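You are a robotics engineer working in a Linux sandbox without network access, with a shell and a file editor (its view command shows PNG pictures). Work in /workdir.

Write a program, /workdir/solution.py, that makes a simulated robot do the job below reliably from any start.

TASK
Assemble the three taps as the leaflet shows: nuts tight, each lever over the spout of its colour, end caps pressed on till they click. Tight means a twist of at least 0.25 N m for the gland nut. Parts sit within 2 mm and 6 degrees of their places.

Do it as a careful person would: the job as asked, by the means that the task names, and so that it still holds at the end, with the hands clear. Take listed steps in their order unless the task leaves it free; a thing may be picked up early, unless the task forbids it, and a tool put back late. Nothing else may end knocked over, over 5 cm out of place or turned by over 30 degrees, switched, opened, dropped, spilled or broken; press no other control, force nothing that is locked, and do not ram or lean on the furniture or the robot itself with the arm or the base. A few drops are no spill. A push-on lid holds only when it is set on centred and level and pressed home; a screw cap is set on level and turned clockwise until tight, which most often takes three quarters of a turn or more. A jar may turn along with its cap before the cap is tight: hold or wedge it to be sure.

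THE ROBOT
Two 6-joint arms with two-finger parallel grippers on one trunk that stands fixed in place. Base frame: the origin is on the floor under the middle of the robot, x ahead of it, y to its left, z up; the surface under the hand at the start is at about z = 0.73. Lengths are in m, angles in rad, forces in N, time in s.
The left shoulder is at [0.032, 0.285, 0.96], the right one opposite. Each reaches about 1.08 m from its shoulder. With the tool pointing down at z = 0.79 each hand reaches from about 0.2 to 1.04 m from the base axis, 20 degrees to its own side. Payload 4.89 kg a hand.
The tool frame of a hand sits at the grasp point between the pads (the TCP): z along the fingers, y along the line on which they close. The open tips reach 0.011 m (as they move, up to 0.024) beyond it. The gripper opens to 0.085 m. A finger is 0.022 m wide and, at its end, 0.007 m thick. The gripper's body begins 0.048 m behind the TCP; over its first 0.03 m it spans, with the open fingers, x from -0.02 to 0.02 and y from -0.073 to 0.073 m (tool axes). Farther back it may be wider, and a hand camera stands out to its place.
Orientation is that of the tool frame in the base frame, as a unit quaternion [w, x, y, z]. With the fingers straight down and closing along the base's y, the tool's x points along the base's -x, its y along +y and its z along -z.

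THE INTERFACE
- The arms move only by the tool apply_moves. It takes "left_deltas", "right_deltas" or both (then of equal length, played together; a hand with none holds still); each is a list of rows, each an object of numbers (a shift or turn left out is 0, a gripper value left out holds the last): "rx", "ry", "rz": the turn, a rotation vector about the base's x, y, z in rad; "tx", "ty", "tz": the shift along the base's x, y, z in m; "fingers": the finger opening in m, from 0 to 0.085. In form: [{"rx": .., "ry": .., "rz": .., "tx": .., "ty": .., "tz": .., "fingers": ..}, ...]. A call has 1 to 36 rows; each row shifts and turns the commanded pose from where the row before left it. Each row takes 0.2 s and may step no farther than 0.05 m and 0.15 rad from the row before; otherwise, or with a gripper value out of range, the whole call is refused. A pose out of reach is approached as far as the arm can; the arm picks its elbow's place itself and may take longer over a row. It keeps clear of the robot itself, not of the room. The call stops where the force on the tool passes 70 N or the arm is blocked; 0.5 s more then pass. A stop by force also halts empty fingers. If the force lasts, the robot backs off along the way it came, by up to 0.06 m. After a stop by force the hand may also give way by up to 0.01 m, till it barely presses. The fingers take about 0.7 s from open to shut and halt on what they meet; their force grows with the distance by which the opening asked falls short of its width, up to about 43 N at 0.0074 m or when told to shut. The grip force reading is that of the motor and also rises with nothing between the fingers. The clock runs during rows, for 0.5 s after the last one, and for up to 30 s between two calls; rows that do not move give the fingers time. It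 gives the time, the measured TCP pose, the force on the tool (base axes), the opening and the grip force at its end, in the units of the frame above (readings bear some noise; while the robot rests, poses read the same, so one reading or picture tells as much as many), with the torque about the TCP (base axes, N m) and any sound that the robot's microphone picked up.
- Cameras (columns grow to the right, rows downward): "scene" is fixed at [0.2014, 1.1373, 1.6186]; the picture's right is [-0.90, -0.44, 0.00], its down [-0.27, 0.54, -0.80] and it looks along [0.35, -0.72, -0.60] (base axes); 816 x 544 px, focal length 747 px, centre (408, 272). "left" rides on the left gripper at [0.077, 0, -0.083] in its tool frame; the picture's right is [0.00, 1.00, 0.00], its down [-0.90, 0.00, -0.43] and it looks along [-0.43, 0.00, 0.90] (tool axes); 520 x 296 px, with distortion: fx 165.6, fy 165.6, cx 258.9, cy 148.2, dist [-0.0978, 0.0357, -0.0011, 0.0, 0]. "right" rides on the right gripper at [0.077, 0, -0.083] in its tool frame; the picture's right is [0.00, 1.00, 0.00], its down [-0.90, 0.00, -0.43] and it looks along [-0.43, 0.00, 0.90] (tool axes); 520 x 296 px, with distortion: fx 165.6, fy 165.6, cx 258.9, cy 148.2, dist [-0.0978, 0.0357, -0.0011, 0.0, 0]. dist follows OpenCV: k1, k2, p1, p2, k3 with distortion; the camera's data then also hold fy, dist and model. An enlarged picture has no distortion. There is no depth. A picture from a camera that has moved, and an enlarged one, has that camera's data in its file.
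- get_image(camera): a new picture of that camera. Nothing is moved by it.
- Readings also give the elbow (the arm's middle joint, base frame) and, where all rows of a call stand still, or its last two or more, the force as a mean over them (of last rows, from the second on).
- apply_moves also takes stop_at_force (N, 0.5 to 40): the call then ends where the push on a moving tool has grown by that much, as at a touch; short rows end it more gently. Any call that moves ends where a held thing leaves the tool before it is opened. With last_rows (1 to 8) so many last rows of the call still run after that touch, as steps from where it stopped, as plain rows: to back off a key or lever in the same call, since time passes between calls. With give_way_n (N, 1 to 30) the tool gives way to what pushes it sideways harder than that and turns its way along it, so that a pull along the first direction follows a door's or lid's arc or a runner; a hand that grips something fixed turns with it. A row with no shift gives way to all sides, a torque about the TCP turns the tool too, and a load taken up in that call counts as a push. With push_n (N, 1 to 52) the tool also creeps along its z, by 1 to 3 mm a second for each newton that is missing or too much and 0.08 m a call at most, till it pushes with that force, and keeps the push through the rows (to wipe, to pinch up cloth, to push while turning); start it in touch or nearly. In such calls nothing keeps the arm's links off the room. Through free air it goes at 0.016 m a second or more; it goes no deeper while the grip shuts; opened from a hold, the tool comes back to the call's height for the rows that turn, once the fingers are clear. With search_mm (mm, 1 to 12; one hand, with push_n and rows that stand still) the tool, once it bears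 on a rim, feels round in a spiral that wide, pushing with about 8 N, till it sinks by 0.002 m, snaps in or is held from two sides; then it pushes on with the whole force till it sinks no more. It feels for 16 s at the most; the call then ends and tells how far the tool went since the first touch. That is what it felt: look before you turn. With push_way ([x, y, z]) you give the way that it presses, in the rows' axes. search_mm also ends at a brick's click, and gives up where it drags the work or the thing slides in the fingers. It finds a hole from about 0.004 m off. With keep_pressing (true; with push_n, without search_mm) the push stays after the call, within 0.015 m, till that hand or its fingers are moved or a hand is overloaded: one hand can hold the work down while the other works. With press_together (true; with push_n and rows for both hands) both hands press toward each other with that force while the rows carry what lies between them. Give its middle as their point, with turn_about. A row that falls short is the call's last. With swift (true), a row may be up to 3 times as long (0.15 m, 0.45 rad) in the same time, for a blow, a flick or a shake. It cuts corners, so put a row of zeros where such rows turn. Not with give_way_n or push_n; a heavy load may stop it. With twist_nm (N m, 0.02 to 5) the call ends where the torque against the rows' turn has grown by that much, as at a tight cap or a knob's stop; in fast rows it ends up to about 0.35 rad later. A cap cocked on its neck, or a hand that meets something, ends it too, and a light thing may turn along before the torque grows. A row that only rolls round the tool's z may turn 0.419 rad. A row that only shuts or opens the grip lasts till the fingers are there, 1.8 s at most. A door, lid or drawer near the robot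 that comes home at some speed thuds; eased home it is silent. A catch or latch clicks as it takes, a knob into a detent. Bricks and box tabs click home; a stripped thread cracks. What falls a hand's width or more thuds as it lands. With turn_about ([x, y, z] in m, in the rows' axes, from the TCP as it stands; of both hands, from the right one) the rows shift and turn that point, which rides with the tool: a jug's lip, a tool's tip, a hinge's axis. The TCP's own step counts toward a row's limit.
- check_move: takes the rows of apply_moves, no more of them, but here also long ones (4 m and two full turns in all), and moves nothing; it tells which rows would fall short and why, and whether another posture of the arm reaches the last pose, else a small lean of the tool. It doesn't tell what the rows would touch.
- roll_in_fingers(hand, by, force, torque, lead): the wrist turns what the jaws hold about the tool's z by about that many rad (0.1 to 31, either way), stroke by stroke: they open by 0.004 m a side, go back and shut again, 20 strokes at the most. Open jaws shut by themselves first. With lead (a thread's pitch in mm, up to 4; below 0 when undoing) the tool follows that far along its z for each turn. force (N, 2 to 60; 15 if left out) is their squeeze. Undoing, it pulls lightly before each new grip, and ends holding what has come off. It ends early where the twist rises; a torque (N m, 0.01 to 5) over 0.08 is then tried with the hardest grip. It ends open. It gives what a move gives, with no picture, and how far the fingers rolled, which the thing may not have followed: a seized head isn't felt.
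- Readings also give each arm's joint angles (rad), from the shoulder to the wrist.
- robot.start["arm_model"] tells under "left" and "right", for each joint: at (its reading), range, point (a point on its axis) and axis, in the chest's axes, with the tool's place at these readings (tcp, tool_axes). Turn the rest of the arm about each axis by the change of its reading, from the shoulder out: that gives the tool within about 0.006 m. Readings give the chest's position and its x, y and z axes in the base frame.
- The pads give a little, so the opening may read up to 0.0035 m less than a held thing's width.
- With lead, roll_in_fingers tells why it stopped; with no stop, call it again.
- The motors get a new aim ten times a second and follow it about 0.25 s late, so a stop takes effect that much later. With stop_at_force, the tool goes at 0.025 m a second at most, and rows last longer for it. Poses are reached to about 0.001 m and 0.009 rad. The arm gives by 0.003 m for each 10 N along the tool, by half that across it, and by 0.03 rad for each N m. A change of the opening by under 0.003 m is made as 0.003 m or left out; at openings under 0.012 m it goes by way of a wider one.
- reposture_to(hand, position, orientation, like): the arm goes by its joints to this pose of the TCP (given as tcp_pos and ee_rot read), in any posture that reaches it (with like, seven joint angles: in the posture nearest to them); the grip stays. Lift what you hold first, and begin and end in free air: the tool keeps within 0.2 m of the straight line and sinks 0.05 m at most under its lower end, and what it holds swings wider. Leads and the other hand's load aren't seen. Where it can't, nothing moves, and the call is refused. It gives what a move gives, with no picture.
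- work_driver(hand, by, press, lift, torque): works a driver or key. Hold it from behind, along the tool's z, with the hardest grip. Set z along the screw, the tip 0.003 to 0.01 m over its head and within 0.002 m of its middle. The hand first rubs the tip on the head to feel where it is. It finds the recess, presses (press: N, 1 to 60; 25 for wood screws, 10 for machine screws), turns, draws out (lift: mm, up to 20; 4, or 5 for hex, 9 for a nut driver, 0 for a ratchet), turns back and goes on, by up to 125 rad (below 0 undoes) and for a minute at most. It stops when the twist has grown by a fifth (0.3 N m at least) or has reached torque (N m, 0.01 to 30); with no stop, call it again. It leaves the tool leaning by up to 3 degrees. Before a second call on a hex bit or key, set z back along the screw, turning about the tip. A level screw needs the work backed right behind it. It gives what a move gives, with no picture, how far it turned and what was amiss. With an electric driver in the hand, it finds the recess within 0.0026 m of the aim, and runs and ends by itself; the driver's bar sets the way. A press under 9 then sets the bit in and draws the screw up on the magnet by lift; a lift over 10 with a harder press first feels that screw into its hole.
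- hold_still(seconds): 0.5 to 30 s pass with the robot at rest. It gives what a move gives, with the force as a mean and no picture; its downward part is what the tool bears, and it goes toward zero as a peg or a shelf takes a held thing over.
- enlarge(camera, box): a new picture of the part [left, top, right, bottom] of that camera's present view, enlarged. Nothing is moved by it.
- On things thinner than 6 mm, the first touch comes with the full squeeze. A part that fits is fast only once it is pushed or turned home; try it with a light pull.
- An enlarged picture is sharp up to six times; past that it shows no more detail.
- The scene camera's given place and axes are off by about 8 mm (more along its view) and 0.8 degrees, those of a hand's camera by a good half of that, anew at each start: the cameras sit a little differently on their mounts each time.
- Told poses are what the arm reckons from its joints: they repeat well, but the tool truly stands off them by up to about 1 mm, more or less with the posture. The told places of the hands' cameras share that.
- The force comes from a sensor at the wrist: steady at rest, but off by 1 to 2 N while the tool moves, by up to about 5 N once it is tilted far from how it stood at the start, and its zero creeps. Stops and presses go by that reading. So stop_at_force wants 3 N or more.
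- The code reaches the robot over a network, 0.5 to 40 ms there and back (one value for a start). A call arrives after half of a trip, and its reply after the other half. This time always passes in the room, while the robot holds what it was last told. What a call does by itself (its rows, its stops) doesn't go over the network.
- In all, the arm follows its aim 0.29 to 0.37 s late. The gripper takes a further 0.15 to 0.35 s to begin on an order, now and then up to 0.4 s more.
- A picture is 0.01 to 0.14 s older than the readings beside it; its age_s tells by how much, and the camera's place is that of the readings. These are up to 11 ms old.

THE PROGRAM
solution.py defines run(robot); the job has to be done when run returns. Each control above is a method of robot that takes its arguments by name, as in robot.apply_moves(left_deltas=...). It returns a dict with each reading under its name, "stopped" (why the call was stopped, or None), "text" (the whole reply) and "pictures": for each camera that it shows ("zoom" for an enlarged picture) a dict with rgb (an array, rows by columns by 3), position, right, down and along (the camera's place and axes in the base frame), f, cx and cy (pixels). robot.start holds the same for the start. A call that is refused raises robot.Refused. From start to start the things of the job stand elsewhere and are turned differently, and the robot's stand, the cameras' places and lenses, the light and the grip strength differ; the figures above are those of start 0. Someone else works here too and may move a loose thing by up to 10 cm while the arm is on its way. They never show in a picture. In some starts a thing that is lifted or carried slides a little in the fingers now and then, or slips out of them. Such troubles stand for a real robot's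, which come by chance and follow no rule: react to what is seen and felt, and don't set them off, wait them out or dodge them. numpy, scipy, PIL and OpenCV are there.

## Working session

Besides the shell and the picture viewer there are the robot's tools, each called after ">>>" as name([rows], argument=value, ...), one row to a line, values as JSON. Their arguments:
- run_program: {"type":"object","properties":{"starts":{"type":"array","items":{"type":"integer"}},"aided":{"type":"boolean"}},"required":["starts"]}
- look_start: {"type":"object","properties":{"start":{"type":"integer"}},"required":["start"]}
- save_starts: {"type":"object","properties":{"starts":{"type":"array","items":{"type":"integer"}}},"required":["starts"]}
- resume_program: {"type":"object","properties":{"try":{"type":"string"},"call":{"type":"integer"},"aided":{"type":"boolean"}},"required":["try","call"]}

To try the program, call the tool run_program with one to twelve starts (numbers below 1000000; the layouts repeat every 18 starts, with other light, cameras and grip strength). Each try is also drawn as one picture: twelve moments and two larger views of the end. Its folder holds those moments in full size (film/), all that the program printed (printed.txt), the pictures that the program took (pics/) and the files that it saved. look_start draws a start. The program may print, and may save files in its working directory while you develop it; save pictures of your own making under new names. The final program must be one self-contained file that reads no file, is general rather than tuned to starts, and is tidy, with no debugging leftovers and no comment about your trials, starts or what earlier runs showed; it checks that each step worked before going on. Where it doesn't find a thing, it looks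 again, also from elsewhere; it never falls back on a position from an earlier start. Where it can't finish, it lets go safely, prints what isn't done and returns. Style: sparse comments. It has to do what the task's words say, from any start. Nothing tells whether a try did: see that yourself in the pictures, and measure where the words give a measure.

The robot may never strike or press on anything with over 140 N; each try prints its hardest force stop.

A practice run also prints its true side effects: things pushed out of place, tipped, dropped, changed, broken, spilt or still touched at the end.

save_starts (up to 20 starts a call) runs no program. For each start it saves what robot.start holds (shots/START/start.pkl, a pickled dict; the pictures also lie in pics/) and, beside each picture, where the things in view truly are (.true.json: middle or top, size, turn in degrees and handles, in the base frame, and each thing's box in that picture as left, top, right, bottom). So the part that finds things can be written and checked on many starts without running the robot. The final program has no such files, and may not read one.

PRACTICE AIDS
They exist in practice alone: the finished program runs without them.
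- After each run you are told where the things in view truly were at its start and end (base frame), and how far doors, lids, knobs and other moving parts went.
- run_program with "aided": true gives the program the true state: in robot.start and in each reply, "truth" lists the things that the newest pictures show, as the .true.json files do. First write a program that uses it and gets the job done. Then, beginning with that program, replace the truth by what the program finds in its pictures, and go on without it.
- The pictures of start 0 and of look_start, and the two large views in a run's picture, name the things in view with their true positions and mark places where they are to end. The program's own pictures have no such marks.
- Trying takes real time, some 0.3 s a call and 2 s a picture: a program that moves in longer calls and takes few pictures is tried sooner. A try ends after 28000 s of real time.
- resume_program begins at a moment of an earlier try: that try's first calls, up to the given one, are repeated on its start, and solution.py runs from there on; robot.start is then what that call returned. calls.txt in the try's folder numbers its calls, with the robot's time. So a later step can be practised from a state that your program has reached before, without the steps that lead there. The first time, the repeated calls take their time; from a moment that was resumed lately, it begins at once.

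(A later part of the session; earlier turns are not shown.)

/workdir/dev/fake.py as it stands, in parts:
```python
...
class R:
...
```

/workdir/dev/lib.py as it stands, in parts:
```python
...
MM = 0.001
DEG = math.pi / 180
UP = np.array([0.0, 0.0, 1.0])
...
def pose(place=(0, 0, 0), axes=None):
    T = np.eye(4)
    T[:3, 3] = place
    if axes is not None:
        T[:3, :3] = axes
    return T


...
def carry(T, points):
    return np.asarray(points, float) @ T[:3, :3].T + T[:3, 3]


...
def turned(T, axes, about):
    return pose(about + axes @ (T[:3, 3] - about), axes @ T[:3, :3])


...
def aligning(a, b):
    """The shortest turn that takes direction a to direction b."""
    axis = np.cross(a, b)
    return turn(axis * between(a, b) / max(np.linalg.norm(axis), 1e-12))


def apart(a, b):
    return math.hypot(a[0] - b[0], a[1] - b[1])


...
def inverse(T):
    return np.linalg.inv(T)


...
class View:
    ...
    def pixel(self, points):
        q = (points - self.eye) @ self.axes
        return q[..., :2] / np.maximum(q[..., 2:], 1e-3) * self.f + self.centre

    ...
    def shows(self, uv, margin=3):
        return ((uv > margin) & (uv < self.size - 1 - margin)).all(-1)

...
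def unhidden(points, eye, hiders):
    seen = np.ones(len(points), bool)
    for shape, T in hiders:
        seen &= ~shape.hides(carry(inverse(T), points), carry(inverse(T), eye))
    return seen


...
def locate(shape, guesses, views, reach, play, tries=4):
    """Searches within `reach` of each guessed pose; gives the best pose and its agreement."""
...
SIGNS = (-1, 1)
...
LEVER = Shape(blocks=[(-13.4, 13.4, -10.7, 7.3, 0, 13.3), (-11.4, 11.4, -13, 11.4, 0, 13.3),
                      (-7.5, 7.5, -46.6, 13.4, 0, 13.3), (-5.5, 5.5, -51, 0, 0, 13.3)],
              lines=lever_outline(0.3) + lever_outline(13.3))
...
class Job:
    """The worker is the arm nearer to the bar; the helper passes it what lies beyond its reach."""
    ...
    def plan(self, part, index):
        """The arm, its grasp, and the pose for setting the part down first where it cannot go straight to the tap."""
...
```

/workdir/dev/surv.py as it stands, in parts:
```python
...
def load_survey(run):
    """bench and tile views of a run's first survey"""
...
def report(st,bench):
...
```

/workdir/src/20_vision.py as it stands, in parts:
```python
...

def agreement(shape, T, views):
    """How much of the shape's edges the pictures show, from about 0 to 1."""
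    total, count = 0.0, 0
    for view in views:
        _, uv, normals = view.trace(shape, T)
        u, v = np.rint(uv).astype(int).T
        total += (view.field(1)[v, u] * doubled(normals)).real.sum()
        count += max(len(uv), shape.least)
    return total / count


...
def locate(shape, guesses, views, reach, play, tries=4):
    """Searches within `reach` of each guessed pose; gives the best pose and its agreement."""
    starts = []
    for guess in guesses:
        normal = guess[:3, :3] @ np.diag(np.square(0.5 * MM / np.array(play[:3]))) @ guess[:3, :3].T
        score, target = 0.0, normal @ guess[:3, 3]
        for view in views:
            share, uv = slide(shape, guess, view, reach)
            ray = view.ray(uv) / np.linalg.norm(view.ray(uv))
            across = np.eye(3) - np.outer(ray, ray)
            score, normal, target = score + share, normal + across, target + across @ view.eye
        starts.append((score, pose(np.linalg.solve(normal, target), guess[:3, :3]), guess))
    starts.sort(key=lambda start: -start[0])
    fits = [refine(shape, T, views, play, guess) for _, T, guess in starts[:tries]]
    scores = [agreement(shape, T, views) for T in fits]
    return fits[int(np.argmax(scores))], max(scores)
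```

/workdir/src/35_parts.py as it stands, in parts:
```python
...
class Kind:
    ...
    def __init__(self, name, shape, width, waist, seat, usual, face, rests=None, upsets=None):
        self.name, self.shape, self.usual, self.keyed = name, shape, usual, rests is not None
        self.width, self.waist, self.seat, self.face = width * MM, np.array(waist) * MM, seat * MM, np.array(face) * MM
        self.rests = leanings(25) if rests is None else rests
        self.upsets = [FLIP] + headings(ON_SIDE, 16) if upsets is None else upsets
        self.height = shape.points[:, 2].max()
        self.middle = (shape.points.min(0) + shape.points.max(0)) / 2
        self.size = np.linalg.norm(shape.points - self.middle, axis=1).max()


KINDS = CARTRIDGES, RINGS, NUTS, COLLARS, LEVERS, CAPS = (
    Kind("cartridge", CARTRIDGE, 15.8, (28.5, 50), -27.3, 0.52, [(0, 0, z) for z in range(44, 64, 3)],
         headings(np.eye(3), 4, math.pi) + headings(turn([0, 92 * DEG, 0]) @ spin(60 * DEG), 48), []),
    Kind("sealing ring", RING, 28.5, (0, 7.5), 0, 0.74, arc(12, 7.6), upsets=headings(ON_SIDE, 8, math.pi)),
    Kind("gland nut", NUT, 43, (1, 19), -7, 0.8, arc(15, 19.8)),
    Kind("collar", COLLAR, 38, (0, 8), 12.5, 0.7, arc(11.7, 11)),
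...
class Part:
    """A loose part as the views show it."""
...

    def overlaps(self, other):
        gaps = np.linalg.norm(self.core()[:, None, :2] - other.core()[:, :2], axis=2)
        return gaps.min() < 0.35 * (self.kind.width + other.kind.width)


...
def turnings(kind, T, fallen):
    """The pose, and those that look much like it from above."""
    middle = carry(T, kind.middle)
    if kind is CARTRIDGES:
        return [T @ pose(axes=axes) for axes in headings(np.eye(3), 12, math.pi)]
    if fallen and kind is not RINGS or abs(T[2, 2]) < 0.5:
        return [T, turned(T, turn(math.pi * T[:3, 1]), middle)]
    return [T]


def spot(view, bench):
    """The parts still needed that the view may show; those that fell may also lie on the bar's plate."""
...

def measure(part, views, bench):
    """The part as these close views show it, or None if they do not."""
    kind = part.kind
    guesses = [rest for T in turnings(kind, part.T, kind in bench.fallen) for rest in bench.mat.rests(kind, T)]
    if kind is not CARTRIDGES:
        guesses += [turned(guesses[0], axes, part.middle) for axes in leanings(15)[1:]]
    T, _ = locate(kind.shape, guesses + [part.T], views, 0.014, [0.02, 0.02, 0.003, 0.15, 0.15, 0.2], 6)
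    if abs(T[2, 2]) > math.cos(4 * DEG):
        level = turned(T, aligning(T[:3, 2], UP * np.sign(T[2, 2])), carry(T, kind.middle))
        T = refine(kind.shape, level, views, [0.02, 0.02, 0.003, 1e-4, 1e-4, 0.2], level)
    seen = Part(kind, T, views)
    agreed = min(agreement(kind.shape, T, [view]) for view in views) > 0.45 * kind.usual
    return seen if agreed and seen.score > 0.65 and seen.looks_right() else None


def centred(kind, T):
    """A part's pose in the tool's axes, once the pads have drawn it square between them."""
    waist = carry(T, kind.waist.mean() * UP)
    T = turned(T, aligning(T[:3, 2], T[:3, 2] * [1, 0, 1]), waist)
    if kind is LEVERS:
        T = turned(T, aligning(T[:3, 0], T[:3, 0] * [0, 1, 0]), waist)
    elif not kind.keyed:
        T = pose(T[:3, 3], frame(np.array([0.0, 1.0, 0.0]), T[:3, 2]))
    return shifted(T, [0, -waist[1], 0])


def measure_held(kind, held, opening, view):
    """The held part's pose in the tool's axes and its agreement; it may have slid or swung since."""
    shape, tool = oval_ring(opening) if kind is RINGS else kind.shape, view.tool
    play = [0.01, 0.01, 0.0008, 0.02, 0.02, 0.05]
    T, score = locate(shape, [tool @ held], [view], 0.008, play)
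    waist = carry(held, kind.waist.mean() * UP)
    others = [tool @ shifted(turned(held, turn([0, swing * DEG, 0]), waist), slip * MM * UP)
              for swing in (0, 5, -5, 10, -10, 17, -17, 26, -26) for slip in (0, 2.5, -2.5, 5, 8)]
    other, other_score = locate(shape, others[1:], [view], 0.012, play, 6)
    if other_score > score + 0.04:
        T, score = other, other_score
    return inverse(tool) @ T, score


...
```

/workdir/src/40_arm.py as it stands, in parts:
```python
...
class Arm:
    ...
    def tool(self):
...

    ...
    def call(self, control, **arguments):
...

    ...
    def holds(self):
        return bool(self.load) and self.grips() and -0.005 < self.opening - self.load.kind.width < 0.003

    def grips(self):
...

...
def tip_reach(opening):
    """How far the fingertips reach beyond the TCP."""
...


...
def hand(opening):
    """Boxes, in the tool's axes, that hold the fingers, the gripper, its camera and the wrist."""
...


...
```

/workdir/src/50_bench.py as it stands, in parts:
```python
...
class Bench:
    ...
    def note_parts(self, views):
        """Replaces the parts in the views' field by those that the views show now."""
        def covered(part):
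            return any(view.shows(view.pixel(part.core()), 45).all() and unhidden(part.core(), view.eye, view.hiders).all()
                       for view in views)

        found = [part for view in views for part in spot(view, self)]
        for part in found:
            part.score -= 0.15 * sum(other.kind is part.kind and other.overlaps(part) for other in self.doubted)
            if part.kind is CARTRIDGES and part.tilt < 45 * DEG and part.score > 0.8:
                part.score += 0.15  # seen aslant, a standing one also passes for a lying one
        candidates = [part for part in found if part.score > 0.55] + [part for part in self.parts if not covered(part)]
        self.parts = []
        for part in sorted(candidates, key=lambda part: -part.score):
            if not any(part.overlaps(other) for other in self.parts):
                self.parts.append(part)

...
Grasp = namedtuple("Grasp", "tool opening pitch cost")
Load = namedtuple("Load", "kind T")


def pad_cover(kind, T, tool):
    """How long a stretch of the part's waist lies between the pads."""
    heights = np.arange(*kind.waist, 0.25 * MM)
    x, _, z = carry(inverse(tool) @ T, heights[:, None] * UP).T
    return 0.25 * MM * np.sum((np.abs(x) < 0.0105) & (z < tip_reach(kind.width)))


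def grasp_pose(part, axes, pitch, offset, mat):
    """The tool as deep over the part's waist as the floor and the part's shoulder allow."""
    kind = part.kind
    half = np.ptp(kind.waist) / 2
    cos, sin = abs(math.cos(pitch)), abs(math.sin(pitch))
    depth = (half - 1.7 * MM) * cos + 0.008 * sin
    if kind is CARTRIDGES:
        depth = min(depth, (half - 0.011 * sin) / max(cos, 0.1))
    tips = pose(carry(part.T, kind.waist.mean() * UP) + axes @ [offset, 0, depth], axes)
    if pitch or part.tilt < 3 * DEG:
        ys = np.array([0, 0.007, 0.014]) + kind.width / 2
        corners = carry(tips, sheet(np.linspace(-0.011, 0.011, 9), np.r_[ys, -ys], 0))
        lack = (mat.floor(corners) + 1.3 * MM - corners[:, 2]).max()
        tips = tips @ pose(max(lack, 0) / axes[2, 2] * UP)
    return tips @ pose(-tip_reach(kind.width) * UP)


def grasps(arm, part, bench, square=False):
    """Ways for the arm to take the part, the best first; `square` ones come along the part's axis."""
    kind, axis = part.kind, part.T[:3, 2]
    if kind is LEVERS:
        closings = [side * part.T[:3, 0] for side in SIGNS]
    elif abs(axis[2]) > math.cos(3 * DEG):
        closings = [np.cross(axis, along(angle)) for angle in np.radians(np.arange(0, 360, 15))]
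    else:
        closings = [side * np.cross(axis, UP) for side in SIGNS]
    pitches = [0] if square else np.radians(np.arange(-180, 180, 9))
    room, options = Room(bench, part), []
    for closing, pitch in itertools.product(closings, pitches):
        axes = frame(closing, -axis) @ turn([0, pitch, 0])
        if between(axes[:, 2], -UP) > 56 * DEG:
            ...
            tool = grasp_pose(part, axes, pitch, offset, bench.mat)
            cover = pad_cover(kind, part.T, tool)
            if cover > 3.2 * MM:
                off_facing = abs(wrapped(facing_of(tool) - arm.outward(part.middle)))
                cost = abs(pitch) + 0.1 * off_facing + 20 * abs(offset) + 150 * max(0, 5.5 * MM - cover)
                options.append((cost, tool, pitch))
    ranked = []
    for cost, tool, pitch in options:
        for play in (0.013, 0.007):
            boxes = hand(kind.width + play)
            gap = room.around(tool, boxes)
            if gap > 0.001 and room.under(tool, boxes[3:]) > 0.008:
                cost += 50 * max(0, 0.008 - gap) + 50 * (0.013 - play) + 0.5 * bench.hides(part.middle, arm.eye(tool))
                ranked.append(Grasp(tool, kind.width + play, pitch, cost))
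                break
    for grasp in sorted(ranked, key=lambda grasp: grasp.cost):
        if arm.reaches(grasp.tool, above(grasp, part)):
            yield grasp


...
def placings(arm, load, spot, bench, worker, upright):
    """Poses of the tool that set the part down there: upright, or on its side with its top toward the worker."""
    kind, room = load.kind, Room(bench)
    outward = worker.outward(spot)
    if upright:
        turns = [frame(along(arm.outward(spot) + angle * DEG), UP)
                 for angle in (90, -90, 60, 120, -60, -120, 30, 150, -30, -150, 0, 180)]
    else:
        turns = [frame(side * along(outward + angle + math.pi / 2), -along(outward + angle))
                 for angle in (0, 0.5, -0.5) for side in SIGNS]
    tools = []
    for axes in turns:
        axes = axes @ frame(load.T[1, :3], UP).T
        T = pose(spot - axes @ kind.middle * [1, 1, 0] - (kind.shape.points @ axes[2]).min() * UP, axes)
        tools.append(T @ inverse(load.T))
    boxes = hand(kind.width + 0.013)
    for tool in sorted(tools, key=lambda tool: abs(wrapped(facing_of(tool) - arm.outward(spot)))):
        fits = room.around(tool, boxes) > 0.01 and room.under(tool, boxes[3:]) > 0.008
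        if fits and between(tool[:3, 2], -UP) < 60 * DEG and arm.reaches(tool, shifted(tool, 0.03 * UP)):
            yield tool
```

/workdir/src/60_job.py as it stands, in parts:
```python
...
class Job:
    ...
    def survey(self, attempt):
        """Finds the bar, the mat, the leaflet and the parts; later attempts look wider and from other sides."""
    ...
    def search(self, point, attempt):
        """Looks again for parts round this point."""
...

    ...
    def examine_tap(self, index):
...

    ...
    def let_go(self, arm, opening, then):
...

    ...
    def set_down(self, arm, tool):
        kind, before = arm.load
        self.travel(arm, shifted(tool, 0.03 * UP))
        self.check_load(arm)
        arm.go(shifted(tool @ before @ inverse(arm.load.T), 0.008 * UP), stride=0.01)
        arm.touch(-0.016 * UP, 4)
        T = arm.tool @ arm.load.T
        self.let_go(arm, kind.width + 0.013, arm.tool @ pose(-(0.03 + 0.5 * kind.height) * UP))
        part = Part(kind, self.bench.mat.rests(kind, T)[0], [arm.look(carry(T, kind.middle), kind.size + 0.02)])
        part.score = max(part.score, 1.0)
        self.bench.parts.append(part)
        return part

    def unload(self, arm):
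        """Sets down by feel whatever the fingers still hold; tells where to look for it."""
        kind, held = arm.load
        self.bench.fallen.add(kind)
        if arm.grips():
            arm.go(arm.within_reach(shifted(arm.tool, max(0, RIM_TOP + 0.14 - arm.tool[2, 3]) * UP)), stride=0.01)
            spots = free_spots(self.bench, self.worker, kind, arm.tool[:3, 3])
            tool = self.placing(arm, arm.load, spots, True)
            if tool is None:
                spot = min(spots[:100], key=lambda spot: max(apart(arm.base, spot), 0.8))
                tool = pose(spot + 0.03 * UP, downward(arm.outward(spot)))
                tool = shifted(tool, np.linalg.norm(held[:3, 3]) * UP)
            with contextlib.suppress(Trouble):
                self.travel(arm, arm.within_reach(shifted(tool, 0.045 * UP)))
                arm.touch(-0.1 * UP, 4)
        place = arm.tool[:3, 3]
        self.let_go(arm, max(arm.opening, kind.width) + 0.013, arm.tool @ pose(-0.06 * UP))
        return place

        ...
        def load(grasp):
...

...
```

```bash
cd /workdir && sed -n 330,600p src/60_job.py; cat dev/trace.py; cat dev/fake.py; cat dev/build.sh
```

```text
        parts = self.bench.loose(kind, colour)
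        if not parts:
            raise Missing(f"no {colour or 'further'} {kind.name} is to be seen")
        parts.sort(key=lambda part: part.tilt + apart(self.worker.base, part.middle) + 5 * max(0, 0.8 - part.score))
        part, plan = next(((part, plan) for part in parts if (plan := self.plan(part, index))), (parts[0], None))
        for _ in range(8):
            if plan is None:
                break
            arm = plan[0]
            part = self.inspect(arm, part, plan[1])
            if colour not in (None, part.colour):
                raise Trouble("that lever has another colour")
            plan = self.plan(part, index)
            if plan is None or plan[0] is not arm:
                continue
            self.pick(arm, part, plan[1])
            if plan[2] is None:
                return
            part = self.set_down(arm, plan[2])
            plan = self.plan(part, index)
        raise Missing(f"the {kind.name} cannot be taken where it lies", part.middle)

    def take_off(self, index, part):
        """Lifts a part that has stuck on its way down off the tap."""
        arm, kind, axes = self.worker, part.kind, part.T[:3, :3]
        closings = [side * axes[:, 0] for side in SIGNS] + [along(arm.outward(part.middle) + math.pi / 2)] * (not kind.keyed)
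        tools = [grasp_pose(part, frame(closing, -axes[:, 2]), 0, 0, self.bench.mat) for closing in closings]
        tool = min(tools, key=lambda tool: abs(wrapped(facing_of(tool) - arm.outward(part.middle))))
        rise = self.bench.taps[index][2, 3] + entry(kind) + 0.01 - part.T[2, 3]
        self.pick(arm, part, Grasp(tool, kind.width + 0.013, 0, 0), rise)

    # ------------------------------------------------------------ moving the bar

    def slide_bar(self, shift):
        """Slides the bar over the mat by one of its empty housings."""
        arm, bench = self.worker, self.bench
        tools = [bench.taps[index] @ pose((tip_reach(0.038) - 0.032) * UP, downward(side * math.pi / 2))
                 for index in (1, 0, 2) for side in SIGNS if bench.stages[index] == 0]
        tool = next((T for T in tools if arm.reaches(T, shifted(T, shift), shifted(T, 0.06 * UP))), None)
        if tool is None:
            raise Trouble("the bar cannot be taken hold of")
        self.travel(arm, shifted(tool, 0.06 * UP), 0.058)
        if not arm.go(tool, stride=0.004, stop_at_force=6) and abs(arm.grip(0) - 0.038) < 0.005:
            start = arm.tool[:3, 3]
            arm.go(shifted(arm.tool, shift), stride=0.003, stop_at_force=40)
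            bench.set_taps([tap[:3, 3] + (arm.tool[:3, 3] - start) * [1, 1, 0] for tap in bench.taps])
        self.let_go(arm, 0.058, shifted(arm.tool, 0.07 * UP))

    def draw_bar_near(self):
        """Makes sure that the worker can get straight over each tap."""
        arm, bench = self.worker, self.bench

        def served(shift):
            places = [tap[:3, 3] + shift + 0.078 * UP for tap in bench.taps]
            return arm.reaches(*(pose(place, downward(arm.outward(place))) for place in places))

        def clear(shift):
            points = np.vstack([carry(part.T, kind.shape.points) for kind in KINDS for part in bench.loose(kind)])
            points = carry(inverse(shifted(bench.bar, shift)), points)[:, :2]
            return not ((points > PLATE[:2, 0] - 0.006) & (points < PLATE[:2, 1] + 0.006)).all(1).any()

        if served(np.zeros(3)):
            return
        far = max((tap[:3, 3] for tap in bench.taps), key=lambda place: apart(arm.base, place))
        shifts = (-length * along(arm.outward(far) + angle) for length in np.arange(0.01, 0.16, 0.005)
                  for angle in (0, 0.3, -0.3, 0.6, -0.6))
        shift = next((shift for shift in shifts if served(shift * 0.9) and clear(shift)), None)
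        if shift is None:
            raise Trouble("there is no room to draw the bar near")
        self.slide_bar(shift)
        bench.set_taps(self.calibrate(arm, [(STACKS[stage], tap) for stage, tap in zip(bench.stages, bench.taps)]))
        if not served(np.zeros(3)):
            raise Trouble("the bar is still too far off")

    # ------------------------------------------------------------ fitting

    def foot(self, index):
        """The height of the held part's foot over the tap's rim."""
        return (self.worker.tool @ self.worker.load.T)[2, 3] - self.bench.taps[index][2, 3]

    def fitting(self, index):
        tool = next(fittings(self.worker, self.worker.load, self.bench.taps[index]), None)
        if tool is None:
            raise Trouble("the tap is out of reach")
        return tool

    def sink(self, index):
        """Presses the held part down lightly, feeling round if it sticks; tells whether it has arrived."""
        arm, kind = self.worker, self.worker.load.kind
        arm.touch((kind.seat - entry(kind) - 0.008) * UP)
        for options in ({}, {"search_mm": 3}):
            for _ in range(5):
                if not arm.holds():
                    return False
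                before = self.foot(index)
                arm.push(8, **options)
                options = {}
                if self.foot(index) > before - 0.0015:
                    break
            if self.foot(index) < home(kind):
                return arm.holds()
        return False

    def lower(self, index):
        """Lowers the held part onto the tap until it is home."""
        arm = self.worker
        kind = arm.load.kind
        for _ in range(4):
            if not self.sight_tap(index, self.fitting(index)):
                self.find_bar_again()
                if not (self.sight_tap(index, self.fitting(index)) or self.sight_tap(index, self.fitting(index))):
                    raise Trouble("the tap is not to be seen")
            self.check_load(arm)
            if between(arm.load.T[:3, 2], -UP) > 12 * DEG or pad_cover(kind, arm.load.T, np.eye(4)) < 2 * MM:
                raise Trouble(f"the {kind.name} has slid in the fingers")
            tool = self.fitting(index)
            self.travel(arm, arm.within_reach(shifted(tool, 0.02 * UP)))
            arm.settle(tool, arm.load.T[:3, 3])
            if self.sink(index):
                return
            if arm.holds():
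                arm.go(shifted(arm.tool, (entry(kind) + 0.01 - self.foot(index)) * UP), stride=0.005, stop_at_force=15)
            self.check_load(arm)
        raise Trouble(f"the {kind.name} does not go home")

    def tighten(self, index, nut):
        arm = self.worker
        tool = pose([*self.bench.taps[index][:2, 3], nut[2, 3] + 0.0245], downward(facing_of(arm.tool)))
        if not arm.load:
            self.travel(arm, arm.within_reach(shifted(tool, 0.07 * UP)), NUTS.width + 0.016)
            arm.go(shifted(tool, 0.04 * UP))
            if arm.go(tool, stride=0.004, stop_at_force=5):
                raise Trouble("the fingers do not get round the gland nut")
        elif np.hypot(*arm.load.T[:2, 3]) > 0.0025 or between(arm.tool[:3, 2], -UP) > 2 * DEG:
            arm.grip(NUTS.width + 0.016)
            arm.settle(tool, [0, 0, 0.02])
        arm.load = None
        for _ in range(4):
            reply = arm.call("roll_in_fingers", hand=arm.side, by=25, force=25, torque=TORQUE, lead=2)
            if "twist" in (reply["stopped"] or ""):
                return True
        return False

    def press_cap(self, index):
        """Presses till the cap clicks, first as it is held and then with the fingertips."""
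        def clicked():
            return any("snap" in sound or "click" in sound for sound in arm.sounds)

        arm = self.worker
        top = self.bench.taps[index][:3, 3] + (CAPS.seat + CAPS.height) * UP
        if arm.load:
            arm.push(26)
            self.let_go(arm, CAPS.width + 0.013, shifted(arm.tool, 0.03 * UP))
        for force in (26, 36):
            if not clicked():
                tool = pose(top + (tip_reach(0) + 0.012) * UP, downward(facing_of(arm.tool)))
                self.travel(arm, arm.within_reach(shifted(tool, 0.02 * UP)))
                arm.grip(0)
                arm.settle(tool, tip_reach(0) * UP)
                arm.touch(-0.018 * UP)
                arm.push(force)
                arm.go(arm.within_reach(shifted(arm.tool, 0.03 * UP)))
        return clicked()

    def mount(self, index, part):
        """Puts the next part on the tap; `part` is given where that already sits there."""
        arm, bench = self.worker, self.bench
        tap, kind = bench.taps[index], KINDS[bench.stages[index]]
        if part is None or part.T[2, 3] - tap[2, 3] > home(kind):
            if part is None:
                self.draw_bar_near()
                self.fetch(index)
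            else:
                self.take_off(index, part)
            arm.sounds.clear()
            self.lower(index)
        tap, T = bench.taps[index], arm.tool @ arm.load.T if arm.load else part.T
        fast = self.tighten(index, T) if kind is NUTS else self.press_cap(index) if kind is CAPS else True
        clear = shifted(arm.tool, (tap[2, 3] + 0.095 - arm.tool[2, 3]) * UP)
        self.let_go(arm, max(arm.opening, kind.width + 0.013), clear)

        def seated(part):
            return part is not None and abs(part.T[2, 3] - tap[2, 3] - kind.seat) < 0.003

        view = self.look(arm, carry(tap, (kind.seat + 0.7 * kind.height) * UP), kind.size + 0.015)
        if not (fast and (seated(self.on_tap(index, [view])) or seated(self.examine_tap(index)))):
            raise Trouble(f"the {kind.name} is not seated")
        bench.stages[index] += 1

    # ------------------------------------------------------------ the whole job

    def recover(self, trouble, index, attempt):
        """Empties the hands and looks again for what went astray; gives the part if it is on the tap."""
        places = [place for place in trouble.args[1:] if isinstance(trouble, Missing)]
        at_tap = apart(self.worker.tool[:3, 3], self.bench.taps[index][:3, 3]) < 0.08 and not self.worker.grips()
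        places += [self.unload(arm) for arm in self.arms if arm.load]
        if at_tap:
            part = self.examine_tap(index)
            if part is not None:
                return part
            self.bench.fallen.add(KINDS[self.bench.stages[index]])
            places = places or [self.bench.taps[index][:3, 3]]
        if places and attempt % 4 < 3:
            self.search(places[-1], attempt)
        elif places or isinstance(trouble, Missing):
            self.survey(attempt)
        return None

    def step(self, index):
        """Fits the tap's next part, in several attempts if need be."""
        trouble = None
        for attempt in range(ATTEMPTS):
            try:
                return self.mount(index, self.recover(trouble, index, attempt - 1) if trouble else None)
            except self.troubles as error:
                trouble = error
        print(f"Tap {index + 1}: {trouble.args[0]}.")
        self.empty_hands()

    def empty_hands(self):
        for arm in self.arms:
            if arm.load:
                with contextlib.suppress(*self.troubles):
                    self.unload(arm)

    def assemble(self):
        bench = self.bench
        for attempt in range(4):
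            with contextlib.suppress(*self.troubles):
                self.survey(attempt)
                break
        if not self.worker.calibrated:
            print("The bar with the taps was not found.")
            return
        for stage, index in itertools.product(range(len(KINDS)), range(3)):
            if bench.stages[index] == stage:
                self.step(index)

    def finish(self):
        """Leaves the hands empty and clear, and tells what is not done."""
        self.empty_hands()
        for arm in self.arms:
            with contextlib.suppress(*self.troubles):
                self.park(arm)
        for index, stage in enumerate(self.bench.stages):
            if stage < len(KINDS):
                print(f"Not done on tap {index + 1}: {', '.join(kind.name for kind in KINDS[stage:])}.")


def run(robot):
    job = Job(robot)
    try:
        job.assemble()
    finally:
        job.finish()


# ---- dev tracing
import pickle, time, traceback
np.set_printoptions(precision=1, suppress=True, linewidth=200, legacy='1.25')
LOG = []; JOB = []; T0 = time.time()
def dbg(*a):
    with open('trace.txt', 'a') as f: print('%6.0f' % (JOB[0].arms[0].readings['clock'] if JOB else 0), *a, file=f)
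def keep(tag, shape, T, views):
    with open('log.pkl', 'ab') as f:
        pickle.dump((tag, shape.__dict__, T, [{**v.__dict__, 'smooth': None, 'fields': {}, 'rgb': v.rgb.astype(np.uint8), 'hiders': [(h.__dict__, p) for h, p in v.hiders]} for v in views]), f)
def pp(p): return '%s %s tilt%.0f yaw%.0f s%.2f w%.2f sh%.2f' % (p.kind.name, p.middle * 1000, p.tilt / DEG, heading(p.T[:3, 0]) / DEG, p.score, p.warmth, p.shade)
def wrap(owner, name, after=None, before=None):
    f = owner[name] if isinstance(owner, dict) else getattr(owner, name)
    def g(*a, **k):
        if before: before(*a, **k)
        r = f(*a, **k)
        if after: after(r, *a, **k)
        return r
    if isinstance(owner, dict): owner[name] = g
    else: setattr(owner, name, g)
G = globals(); LAST = {}
wrap(G, 'locate', lambda r, shape, guesses, views, *a: LAST.update(r=r, shape=shape, guess=guesses[0], views=views))
def last(tag):
    keep(tag, LAST['shape'], LAST['r'][0], LAST['views']); o = inverse(LAST['guess']) @ LAST['r'][0]
    return 'off %s rot %s score %.2f' % (o[:3, 3] * 1000, turn_vector(o) / DEG, LAST['r'][1])
wrap(Job, '__init__', lambda r, s, robot: JOB.append(s))
wrap(Job, 'calibrate', lambda r, s, arm, marks: dbg('calibrated', arm.side, arm.mount * 1000, r.ravel() * 1000))
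def _notes(r, s, views):
    dbg('parts:', len(s.parts), 'mat', s.mat.T[:2, 3] * 1000, s.mat.half * 2000, 'leaflet', np.array(s.leaflet_span) * 1000)
    for p in sorted(s.parts, key=lambda p: KINDS.index(p.kind)): dbg('    ', pp(p))
wrap(Bench, 'note_parts', _notes)
wrap(Bench, 'find_bar', lambda r, s, views: dbg('find_bar', r, s.taps and (s.bar[:3, 3] * 1000, round(heading(s.bar[:3, 0]) / DEG, 1), s.colours, s.bands(np.array([T[:3, 3] for T in s.taps]), views) * 100)))
def _measure(r, part, views, bench):
    T = r.T if r else LAST['r'][0]; keep('measure ' + part.kind.name + ('' if r else ' FAIL'), part.kind.shape, T, views)
    dbg('  measured', pp(r or Part(part.kind, T, views)), [round(float(agreement(part.kind.shape, T, [v])), 2) for v in views], 'moved %.1f' % (apart(T[:3, 3], part.T[:3, 3]) * 1000), '' if r else 'FAIL')
wrap(G, 'measure', _measure)
def _held(r, kind, held, opening, view):
    keep('held ' + kind.name, oval_ring(opening) if kind is RINGS else kind.shape, view.tool @ r[0], [view])
    dbg('  held', r[0][:3, 3] * 1000, 'd', (r[0] - held)[:3, 3] * 1000, 'tilt %.1f' % (between(r[0][:3, 2], -UP) / DEG), 'score %.2f' % r[1])
wrap(G, 'measure_held', _held)
wrap(Job, 'mount', before=lambda s, i, p: dbg('MOUNT', KINDS[s.bench.stages[i]].name, i, 'perched' if p else '', 'real %.0f cpu %.0f' % (time.time() - T0, time.process_time())))
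wrap(Job, 'pick', before=lambda s, arm, part, g, *a: dbg('  pick', arm.side, 'facing %.0f pitch %.0f open %.0f cost %.2f' % (facing_of(g.tool) / DEG, g.pitch / DEG, g.opening * 1000, g.cost)))
wrap(Job, 'set_down', lambda r, s, arm, tool, *a: dbg('  set down', arm.side, pp(s.bench.parts[-1])))
wrap(Job, 'sight_tap', lambda r, s, i, tool: dbg('  tap', r, last('tap')))
def _on_tap(r, s, i, views):
    k = KINDS[s.bench.stages[i]]; T = r.T if r else LAST['r'][0]; keep('seated ' + k.name + ('' if r else ' FAIL'), k.shape, T, views)
    o = inverse(s.bench.taps[i] @ pose(k.seat * UP)) @ T
    dbg('  seated' if r else '  seated FAIL', len(views), 'off', o[:3, 3] * 1000, 'rot', turn_vector(o) / DEG, 's%.2f' % Part(k, T, views).score)
wrap(Job, 'on_tap', _on_tap)
wrap(Job, 'recover', before=lambda s, t, *a: dbg('TROUBLE', repr(t), '' if isinstance(t, Trouble) else ''.join(traceback.format_exception(t))))
wrap(Job, 'slide_bar', lambda r, s, shift: dbg('slid bar', shift * 1000, s.bench.bar[:3, 3] * 1000))
wrap(Job, 'unload', lambda r, s, arm: dbg('  unloaded', r * 1000))
wrap(Job, 'search', before=lambda s, p, a: dbg('SEARCH', p * 1000, a))
wrap(Job, 'finish', before=lambda s: dbg('FINISH', s.bench.stages, 'real %.0f cpu %.0f' % (time.time() - T0, time.process_time())))
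_survey = Job.survey
def survey_(s, a):
    dbg('SURVEY', a)
    try: _survey(s, a)
    except Exception as e: dbg('SURVEY FAILED', ''.join(traceback.format_exception(e))); raise
Job.survey = survey_
def _call(r, arm, control, **k):
    opts = {a: b for a, b in k.items() if not a.endswith('deltas') and a != 'hand'}
    rows = k.get(arm.side + '_deltas', [])
    extra = [l for l in r['text'].split('\n') if l and not l.startswith(('left_', 'right_', 'chest', 'clock', 'left joints', 'right joints'))]
    if opts or extra or (len(rows) == 1 and list(rows[0]) == ['fingers']):
        s = JOB[0]; foot = ''
        if arm.load and s.bench.taps:
            p = (arm.tool @ arm.load.T)[:3, 3]; t = min(s.bench.taps, key=lambda T: apart(T[:3, 3], p))
            foot = 'foot %s' % ((p - t[:3, 3]) * 1000) if apart(t[:3, 3], p) < 0.02 else 'z %.1f' % (p[2] * 1000)
        else: foot = 'tcp %s' % (arm.tool[:3, 3] * 1000)
        opts.pop('push_way', None)
        dbg('   ', opts or (rows[0] if len(rows) == 1 else 'move'), foot, 'F', arm.reading('wrist_force'), 'o %.1f g %.0f' % (arm.opening * 1000, arm.reading('gripper_force')), [e.replace('the force on the tool changed by as much as was asked; the commanded pose now lies on the row\'s line, as far along as the tool got', 'touch')[:150] for e in extra] or '')
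wrap(Arm, 'call', _call)
import sys; sys.path.insert(0,'/workdir/dev')
from util import *
class R:
    Refused=KeyError
def mkpart(kind,T,colour=0):
    p=Part.__new__(Part); p.kind=kind; p.T=T; p.score=1; p.warmth=colour; return p
def mkjob(layout,taps,mat,span):
    r=R(); r.start=pickle.load(open(f'/workdir/shots/{layout}/start.pkl','rb'))
    j=Job(r); b=j.bench
    b.mat.T=pose([*mat,MAT_TOP]); b.mat.half=np.array([.175,.4595]); b.leaflet_span=span
    b.set_taps(np.array(taps)); return j
#!/bin/bash
# build.sh [extra dev files...] : concatenates src (+ extras) into solution.py
cd /workdir; cat src/*.py > dev/lib.py; cat dev/lib.py "$@" > solution.py; python3 -m py_compile solution.py
```

```bash
cd /workdir && python3 - <<'E'
import re
def sub(f,a,b,n=1):
    s=open(f).read(); assert s.count(a)==n,(f,a,s.count(a)); open(f,'w').write(s.replace(a,b))
P='src/35_parts.py'; B='src/50_bench.py'; J='src/60_job.py'; A='src/40_arm.py'
sub(P,'''        self.size = np.linalg.norm(shape.points - self.middle, axis=1).max()
''','''        self.size = np.linalg.norm(shape.points - self.middle, axis=1).max()

    def hold(self, T):
        """The width between the pads and the point midway between them, for a pose T in the tool's axes."""
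        if self.shape is LEVER and abs(T[1, 1]) > 0.7:
            return 0.0655, np.array([0, -0.01935, self.waist.mean()])
        return self.width, self.waist.mean() * UP
''')
sub(P,'''    waist = carry(T, kind.waist.mean() * UP)
    T = turned(T, aligning(T[:3, 2], T[:3, 2] * [1, 0, 1]), waist)
    if kind is LEVERS:
        T = turned(T, aligning(T[:3, 0], T[:3, 0] * [0, 1, 0]), waist)
''','''    waist = carry(T, kind.hold(T)[1])
    T = turned(T, aligning(T[:3, 2], T[:3, 2] * [1, 0, 1]), waist)
    if kind is LEVERS:
        across = T[:3, np.abs(T[1, :2]).argmax()]
        T = turned(T, aligning(across, across * [0, 1, 0]), waist)
''')
sub(P,"    waist = carry(held, kind.waist.mean() * UP)\n","    waist = carry(held, kind.hold(held)[1])\n")
sub(A,"        return bool(self.load) and self.grips() and -0.005 < self.opening - self.load.kind.width < 0.003",
      "        return bool(self.load) and self.grips() and -0.005 < self.opening - self.load.width < 0.003")
sub(B,'''Load = namedtuple("Load", "kind T")
''','''

class Load(namedtuple("Load", "kind T")):
    @property
    def width(self):
        return self.kind.hold(self.T)[0]
''')
sub(B,'''    heights = np.arange(*kind.waist, 0.25 * MM)
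    x, _, z = carry(inverse(tool) @ T, heights[:, None] * UP).T
    return 0.25 * MM * np.sum((np.abs(x) < 0.0105) & (z < tip_reach(kind.width)))
''','''    held = inverse(tool) @ T
    width, waist = kind.hold(held)
    x, _, z = carry(held, waist * [1, 1, 0] + np.arange(*kind.waist, 0.25 * MM)[:, None] * UP).T
    return 0.25 * MM * np.sum((np.abs(x) < 0.0105) & (z < tip_reach(width)))
''')
sub(B,'''    kind = part.kind
    half = np.ptp(kind.waist) / 2
''','''    kind = part.kind
    width, waist = kind.hold(axes.T @ part.T[:3, :3])
    half = np.ptp(kind.waist) / 2
''')
sub(B,"carry(part.T, kind.waist.mean() * UP) + axes @","carry(part.T, waist) + axes @")
sub(B,"+ kind.width / 2\n","+ width / 2\n")
sub(B,"    return tips @ pose(-tip_reach(kind.width) * UP)","    return tips @ pose(-tip_reach(width) * UP)")
sub(B,"        closings = [side * part.T[:3, 0] for side in SIGNS]\n","        closings = [side * way for way in part.T[:3, :2 - square].T for side in SIGNS]\n")
sub(B,'''        for play in (0.013, 0.007):
            boxes = hand(kind.width + play)
''','''        width, _ = kind.hold(inverse(tool) @ part.T)
        for play in (0.013, 0.007):
            boxes = hand(width + play)
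''')
sub(B,'''                ranked.append(Grasp(tool, kind.width + play, pitch, cost))''','''                ranked.append(Grasp(tool, width + play, pitch, cost + 0.2 * (width > kind.width)))''')
sub(B,"    boxes = hand(kind.width + 0.013)\n","    boxes = hand(load.width + 0.013)\n")
sub(J,"        self.let_go(arm, kind.width + 0.013, arm.tool @ pose(-(0.03 + 0.5 * kind.height) * UP))","        self.let_go(arm, arm.load.width + 0.013, arm.tool @ pose(-(0.03 + 0.5 * kind.height) * UP))")
sub(J,"        self.let_go(arm, max(arm.opening, kind.width) + 0.013, arm.tool @ pose(-0.06 * UP))","        self.let_go(arm, max(arm.opening, arm.load.width) + 0.013, arm.tool @ pose(-0.06 * UP))")
sub(J,'''        self.bench.fallen.add(kind)
        if arm.grips():''','''        self.bench.fallen.add(kind)
        arm.call("hold_still", seconds=1)
        if arm.grips():''')
sub(J,'''        places = [place for place in trouble.args[1:] if isinstance(trouble, Missing)]
        at_tap = apart(self.worker.tool[:3, 3], self.bench.taps[index][:3, 3]) < 0.08 and not self.worker.grips()
        places += [self.unload(arm) for arm in self.arms if arm.load]
        if at_tap:
            part = self.examine_tap(index)
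            if part is not None:
                return part
            self.bench.fallen.add(KINDS[self.bench.stages[index]])
            places = places or [self.bench.taps[index][:3, 3]]
        if places and attempt % 4 < 3:
            self.search(places[-1], attempt)
        elif places or isinstance(trouble, Missing):
            self.survey(attempt)
        return None
''','''        bench, missing = self.bench, isinstance(trouble, Missing)
        tap, places = bench.taps[index][:3, 3], list(trouble.args[1:]) if missing else []
        if missing:
            at_tap = any(apart(place, tap) < 0.02 for place in places)
        else:
            at_tap = apart(self.worker.tool[:3, 3], tap) < 0.1
        places += [self.unload(arm) for arm in self.arms if arm.load]
        thorough = attempt % 4 == 3 or missing and not places
        part = self.examine_tap(index) if at_tap or thorough else None
        if part is None:
            if at_tap or attempt > 3:
                bench.fallen.add(KINDS[bench.stages[index]])
            if thorough:
                self.survey(attempt)
            elif places or at_tap:
                self.search((places or [tap])[-1], attempt)
        return part
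''')
E
cat dev/surv.py; ls runs
```

```text
import sys,re; sys.path.insert(0,'/workdir/dev')
from util import *
def load_survey(run):
    """bench and tile views of a run's first survey"""
    d=glob.glob(f'/workdir/runs/{run}')[0]; tr=open(d+'/trace.txt').read()
    num=lambda s:np.array([float(x) for x in s.split()])*1e-3
    m={}
    for side,a,b in re.findall(r'calibrated (\w+) \[(.*?)\] \[(.*?)\]',tr): m.setdefault(side,(num(a),num(b)))
    views=[]
    calls=open(d+'/calls.txt').read().split('\n')
    fs=sorted(glob.glob(d+'/pics/*zoom.png'))[:15]
    nr=sum(json.load(open(f[:-4]+'.json'))['along'][1]>0.02 and json.load(open(f[:-4]+'.json'))['position'][1]<0.2 or json.load(open(f[:-4]+'.json'))['position'][1]<-0.1 for f in fs)
    for f in fs:
        j=json.load(open(f[:-4]+'.json'))
        side='right' if len(views)<nr else 'left'
        v=loadview(f,m[side][0] if side in m else np.zeros(6)); v.side=side; v.name=f[-12:-9]
        if len(views)>=15: break
        views.append(v)
    bench=Bench(Mat(np.array([[0,0],[1,1],[0,1.]])))
    bench.set_taps(m['left'][1].reshape(3,3))
    for v in views: v.hiders=[(BAR,bench.bar)]
    bench.survey_floor(views)
    return bench,views
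def truth(start):
    return json.load(open(f'/workdir/shots/{start%18}/pics/000_scene.true.json'))['things']

def report(st,bench):
    tr=truth(st); out=[]; used=set()
    for t in tr[1:]:
        c=np.array(t['centre']); near=[p for p in bench.parts if p.kind.name.split()[-1] in t['name'] and apart(p.middle,c)<0.012]
        if not near: out.append('MISS %s %s'%(t['name'],c))
        elif t['name']=='tap cartridge' and (near[0].tilt>1)!=(c[2]<.76): out.append('POSE %s'%c)
    o={}
    for p in sorted(bench.parts,key=lambda p:(KINDS.index(p.kind),-p.score)): o.setdefault(p.kind.name[-6:],[]).append('%.2f'%p.score+('t%.0f'%(p.tilt/DEG) if p.tilt>.06 else ''))
    print(st,' | '.join(k+' '+' '.join(v) for k,v in o.items()),out,flush=True)
if __name__=='__main__':
    for run in sys.argv[1:]:
        t=time.time(); bench,views=load_survey(run); bench.note_parts(views); print(''.join(v.side[0] for v in views),'%.0fs'%(time.time()-t),end=' '); report(int(run.split('start')[1]),bench)
002_start2
003_start2
004_start2
006_start6
007_start11
007_start12
007_start15
007_start3
007_start6
007_start9
008_start9
009_start9
010_start9
011_start0
012_start108
012_start111
012_start114
012_start117
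012_start119
012_start120
013_start114
```

```bash
cd /workdir && python3 - <<'E'
def sub(f,a,b,n=1):
    s=open(f).read(); assert s.count(a)==n,(f,a,s.count(a)); open(f,'w').write(s.replace(a,b))
P='src/35_parts.py'; B='src/50_bench.py'
sub(P,'''    def overlaps(self, other):''','''    def shown_by(self, views):
        core = self.core()
        return [view for view in views if view.shows(view.pixel(core), 45).all() and unhidden(core, view.eye, view.hiders).all()]

    def overlaps(self, other):''')
sub(P,'''def measure(part, views, bench):''','''def cross_checked(part, views):
    """Many edges pass for a small part on its side, so that counts by what all the views of it agree on."""
    views = part.shown_by(views)
    if views:
        T, _ = locate(part.kind.shape, [part.T], views, 3 * MM, [0.003] * 3 + [0.05] * 3)
        part = Part(part.kind, T, views)
    part.score *= 0.85 if len(views) > 1 else 0.7
    return part


def measure(part, views, bench):''')
sub(B,'''        def covered(part):
            return any(view.shows(view.pixel(part.core()), 45).all() and unhidden(part.core(), view.eye, view.hiders).all()
                       for view in views)

        found = [part for view in views for part in spot(view, self)]
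''','''        found = [cross_checked(part, views) if part.kind.upsets and abs(part.T[2, 2]) < 0.5 else part
                 for view in views for part in spot(view, self)]
''')
sub(B,"        candidates = [part for part in found if part.score > 0.55] + [part for part in self.parts if not covered(part)]",
      "        candidates = [part for part in found if part.score > 0.55] + [part for part in self.parts if not part.shown_by(views)]")
E
dev/build.sh dev/trace.py; cat > /tmp/t.py <<'E'
import sys; sys.path.insert(0,'/workdir/dev')
from surv import *
for run in sys.argv[1:]:
    t=time.time(); bench,views=load_survey(run); bench.fallen=set(KINDS); bench.note_parts(views); print('%.0fs'%(time.time()-t),end=' '); report(int(run.split('start')[1]),bench)
E
(python3 /tmp/t.py 012_start108 012_start111 > /tmp/a.txt &  python3 /tmp/t.py 012_start119 012_start120 > /tmp/b.txt; wait); cat /tmp/a.txt /tmp/b.txt
```

```text
187s 108 tridge 1.39 1.25 1.19 0.61 | g ring 1.18 1.13 1.13 0.70t94 0.60t90 0.57t93 0.57t92 | nd nut 1.14t8 1.11 1.07 | collar 1.05 1.03 1.00t23 0.80t83 0.74t91 0.73t90 0.70t87 0.65t86 0.64t90 0.63t87 0.62t93 0.58t97 0.56t90 0.56t95 | lever 1.09t180 1.07 1.07 0.75t85 0.73t87 0.70t180 0.68t92 0.66t89 0.65t88 0.64t89 0.62t88 0.60t91 0.56t91 | nd cap 0.90 0.84 0.81 []
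171s 111 tridge 1.33 1.28 1.01t93 0.74 0.67 | g ring 1.13 1.12 1.09 0.75t88 0.74t88 0.72t88 0.67t94 | nd nut 1.10 1.09 1.06t10 | collar 1.08 1.05 1.04 0.78t82 0.72t84 0.68t93 0.67t86 0.61t91 0.60t91 0.59t89 0.58t95 | lever 1.14t179 1.10t179 1.03t180 0.74t96 0.73t87 0.72t98 0.70t90 0.70t95 0.63t99 0.63t86 0.62t89 0.62t87 0.61t94 0.57t90 0.56t89 0.56t91 | nd cap 0.83 0.79 0.77t180 []
191s 119 tridge 1.23 1.19 1.01 0.68 | g ring 1.11 1.05 0.67t91 0.61t92 | nd nut 1.13 1.08 1.08 | collar 1.08t178 1.06 1.02 0.70t90 0.60t90 0.58t92 | lever 1.10t179 1.10 1.07 0.77t90 0.77t87 0.75t90 0.64t95 0.64t87 0.59t90 0.58t89 0.58t89 0.58t93 0.57t90 0.55t90 | nd cap 0.84 0.82 0.82 0.64t89 0.57t89 ['MISS sealing ring [1.03 0.44 0.74]']
180s 120 tridge 1.41 1.23 0.96 0.95t91 0.64 | g ring 1.14 1.11 1.07 0.74t94 0.72t86 0.64t92 0.62t84 | nd nut 1.09 1.06 0.98t16 | collar 1.03 1.01 0.97t179 0.74t85 0.71t86 0.71t87 0.69t89 0.69t84 0.67t85 0.64t89 0.63t91 0.61t88 0.61t91 0.61t86 0.61t87 0.59t87 0.59t90 0.56t90 | lever 1.11t179 1.10t180 1.06 0.82t98 0.74t98 0.74t87 0.72t101 0.71t93 0.66t98 0.63t91 | nd cap 0.86 0.81 0.79 []
```

```bash
cd /workdir && python3 - <<'E'
def sub(f,a,b,n=1):
    s=open(f).read(); assert s.count(a)==n,(f,a,s.count(a)); open(f,'w').write(s.replace(a,b))
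P='src/35_parts.py'; V='src/20_vision.py'
sub(V,'''def agreement(shape, T, views):''','''def handicap(T):
    """An upturned part shows fewer edges and is the easier fit, so it has to fit clearly better."""
    return 0.86 if T[2, 2] < -0.5 else 1.0


def agreement(shape, T, views):''')
sub(V,"    return total / count\n","    return handicap(T) * total / count\n")
sub(V,"        starts.append((score, pose(","        starts.append((score * handicap(guess), pose(")
sub(P,"    if fallen and kind is not RINGS or abs(T[2, 2]) < 0.5:","    if fallen and kind not in (RINGS, LEVERS) or abs(T[2, 2]) < 0.5:")
E
dev/build.sh dev/trace.py; sed -n 1,12p runs/012_start108/trace.txt; cat > /tmp/t2.py <<'E'
import sys; sys.path.insert(0,'/workdir/dev')
from surv import *
from fake import *
bench,views=load_survey('012_start108'); bench.note_parts(views)
r=R(); r.start=pickle.load(open('/workdir/shots/0/start.pkl','rb')); j=Job(r); j.bench=bench
for p in bench.parts:
    if p.score<0.75: continue
    t=time.time(); pl=j.plan(p,0)
    print(p.kind.name,(p.middle*1000).round(),'None' if pl is None else (pl[0].side,round(pl[1].pitch/DEG),round(pl[1].opening*1000),round(pl[1].cost,2),pl[2] is not None),'%.1fs'%(time.time()-t))
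E
python3 /tmp/t2.py
```

```text
     0 SURVEY 0
    40 find_bar True (array([750.7, 144.3, 825.4]), -70.2, ['white', 'orange', 'blue'], array([  1.1,  38.1, -27.7]))
    72 calibrated left [-1.6  0.7  0.1 -6.7 -7.2 -7.5] [719.8 229.5 826.4 752.5 140.2 826.6 785.3  50.8 826.5]
    72 parts: 10 mat [755.2 136. ] [349.2 922.7] leaflet [-240.  230.]
    72      collar [ 891.4 -141.7  742.1] tilt0 yaw0 s1.07 w-0.16 sh2.60
    72      collar [ 886.6 -330.8  741.2] tilt23 yaw-0 s0.99 w-0.09 sh0.37
    72      collar [750.8 -73.4 742. ] tilt0 yaw-0 s0.98 w0.02 sh2.71
    72      lever [907.8 -33.1 742.8] tilt0 yaw3 s1.08 w-0.40 sh1.49
    72      lever [ 703.9 -249.5  743. ] tilt0 yaw27 s1.07 w0.49 sh2.23
    72      lever [ 716.  -172.8  742.5] tilt0 yaw-80 s1.05 w0.01 sh2.14
    72      lever [ 680.1 -336.3  739.1] tilt9 yaw97 s0.60 w0.01 sh1.33
    72      end cap [644.9 -80.3 742.5] tilt0 yaw-0 s0.89 w-0.03 sh1.73
cartridge [852. 484. 774.] ('left', 0, 29, 0.01, False) 0.0s
cartridge [932. 405. 774.] ('left', 0, 29, 0.6, False) 0.2s
cartridge [778. 352. 773.] ('left', 0, 29, 0.01, False) 0.0s
sealing ring [728. 554. 742.] ('left', 0, 42, 0.01, False) 0.0s
gland nut [595. 383. 743.] ('left', 0, 56, 0.01, False) 0.0s
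sealing ring [806. 574. 742.] ('left', 0, 42, 0.01, False) 0.0s
sealing ring [889. 268. 741.] ('left', 0, 42, 0.01, False) 0.0s
gland nut [661. 476. 747.] ('left', 0, 56, 0.01, False) 0.0s
lever [908. -32. 744.] ('right', -9, 78, 0.39, True) 1.8s
gland nut [659. 551. 747.] ('left', 0, 56, 0.0, False) 0.0s
lever [ 705. -251.  744.] ('left', 0, 40, 0.03, False) 0.0s
lever [ 715. -174.  744.] ('left', 0, 40, 0.09, False) 0.0s
collar [ 892. -142.  743.] ('right', 0, 51, 0.01, True) 8.2s
collar [751. -74. 743.] ('left', 0, 51, 0.02, False) 0.0s
collar [ 886. -330.  742.] ('right', 0, 51, 0.15, True) 1.3s
end cap [645. -80. 743.] ('left', 0, 32, 0.01, False) 0.0s
end cap [ 644. -240.  743.] ('left', 0, 32, 0.01, False) 0.0s
end cap [ 649. -188.  742.] ('left', 0, 32, 0.03, False) 0.0s
```

>>> run_program(starts=[126])

```text
start 126: the program ran to its end; ended at 1369 s after 588 calls; force stops 0; side effects: none; picture: runs/014_start126/film.png
truly, at the start (base frame, m): tap bar middle [0.739, 0.136, 0.782], turned -70.0 degrees; tap cartridge middle [0.778, 0.352, 0.774], turned 159.0 degrees; sealing ring middle [0.889, 0.269, 0.742], turned 49.0 degrees; chrome collar middle [0.75, -0.072, 0.743], turned -93.0 degrees; white lever middle [0.715, -0.173, 0.745], turned -80.0 degrees; tap cartridge middle [0.932, 0.406, 0.774], turned -155.0 degrees; sealing ring middle [0.806, 0.575, 0.742], turned 37.0 degrees; chrome collar middle [0.892, -0.141, 0.743], turned -53.0 degrees; orange lever middle [0.704, -0.25, 0.745], turned 27.0 degrees; tap cartridge middle [0.853, 0.485, 0.774], turned 80.0 degrees; sealing ring middle [0.728, 0.555, 0.742], turned 85.0 degrees; chrome collar middle [0.887, -0.329, 0.743], turned -47.0 degrees; blue lever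 middle [0.908, -0.031, 0.745], turned 3.0 degrees; gland nut middle [0.593, 0.383, 0.748], turned -46.0 degrees; end cap middle [0.645, -0.079, 0.743], turned -91.0 degrees; gland nut middle [0.66, 0.476, 0.748], turned -104.0 degrees
truly, at the end (base frame, m): tap bar middle [0.738, 0.136, 0.782], turned -70.0 degrees; tap cartridge middle [0.72, 0.231, 0.836], turned 106.0 degrees; sealing ring middle [0.785, 0.052, 0.83], turned 17.0 degrees; chrome collar middle [0.719, 0.231, 0.843], turned -58.0 degrees; white lever middle [0.701, 0.226, 0.857], turned -75.0 degrees; sealing ring middle [0.752, 0.141, 0.83], turned 2.0 degrees; chrome collar middle [0.752, 0.141, 0.843], turned -10.0 degrees; orange lever middle [0.734, 0.136, 0.857], turned -73.0 degrees; tap cartridge middle [0.752, 0.141, 0.836], turned 107.0 degrees; sealing ring middle [0.721, 0.231, 0.83], turned 47.0 degrees; chrome collar middle [0.784, 0.052, 0.843], turned -114.0 degrees; blue lever middle [0.767, 0.047, 0.857], turned -72.0 degrees; gland nut middle [0.72, 0.23, 0.828], turned -109.0 degrees; end cap middle [0.72, 0.231, 0.87], turned -55.0 degrees; gland nut middle [0.753, 0.141, 0.828], turned -163.0 degrees; end cap middle [0.785, 0.052, 0.87], turned 0.0 degrees
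```

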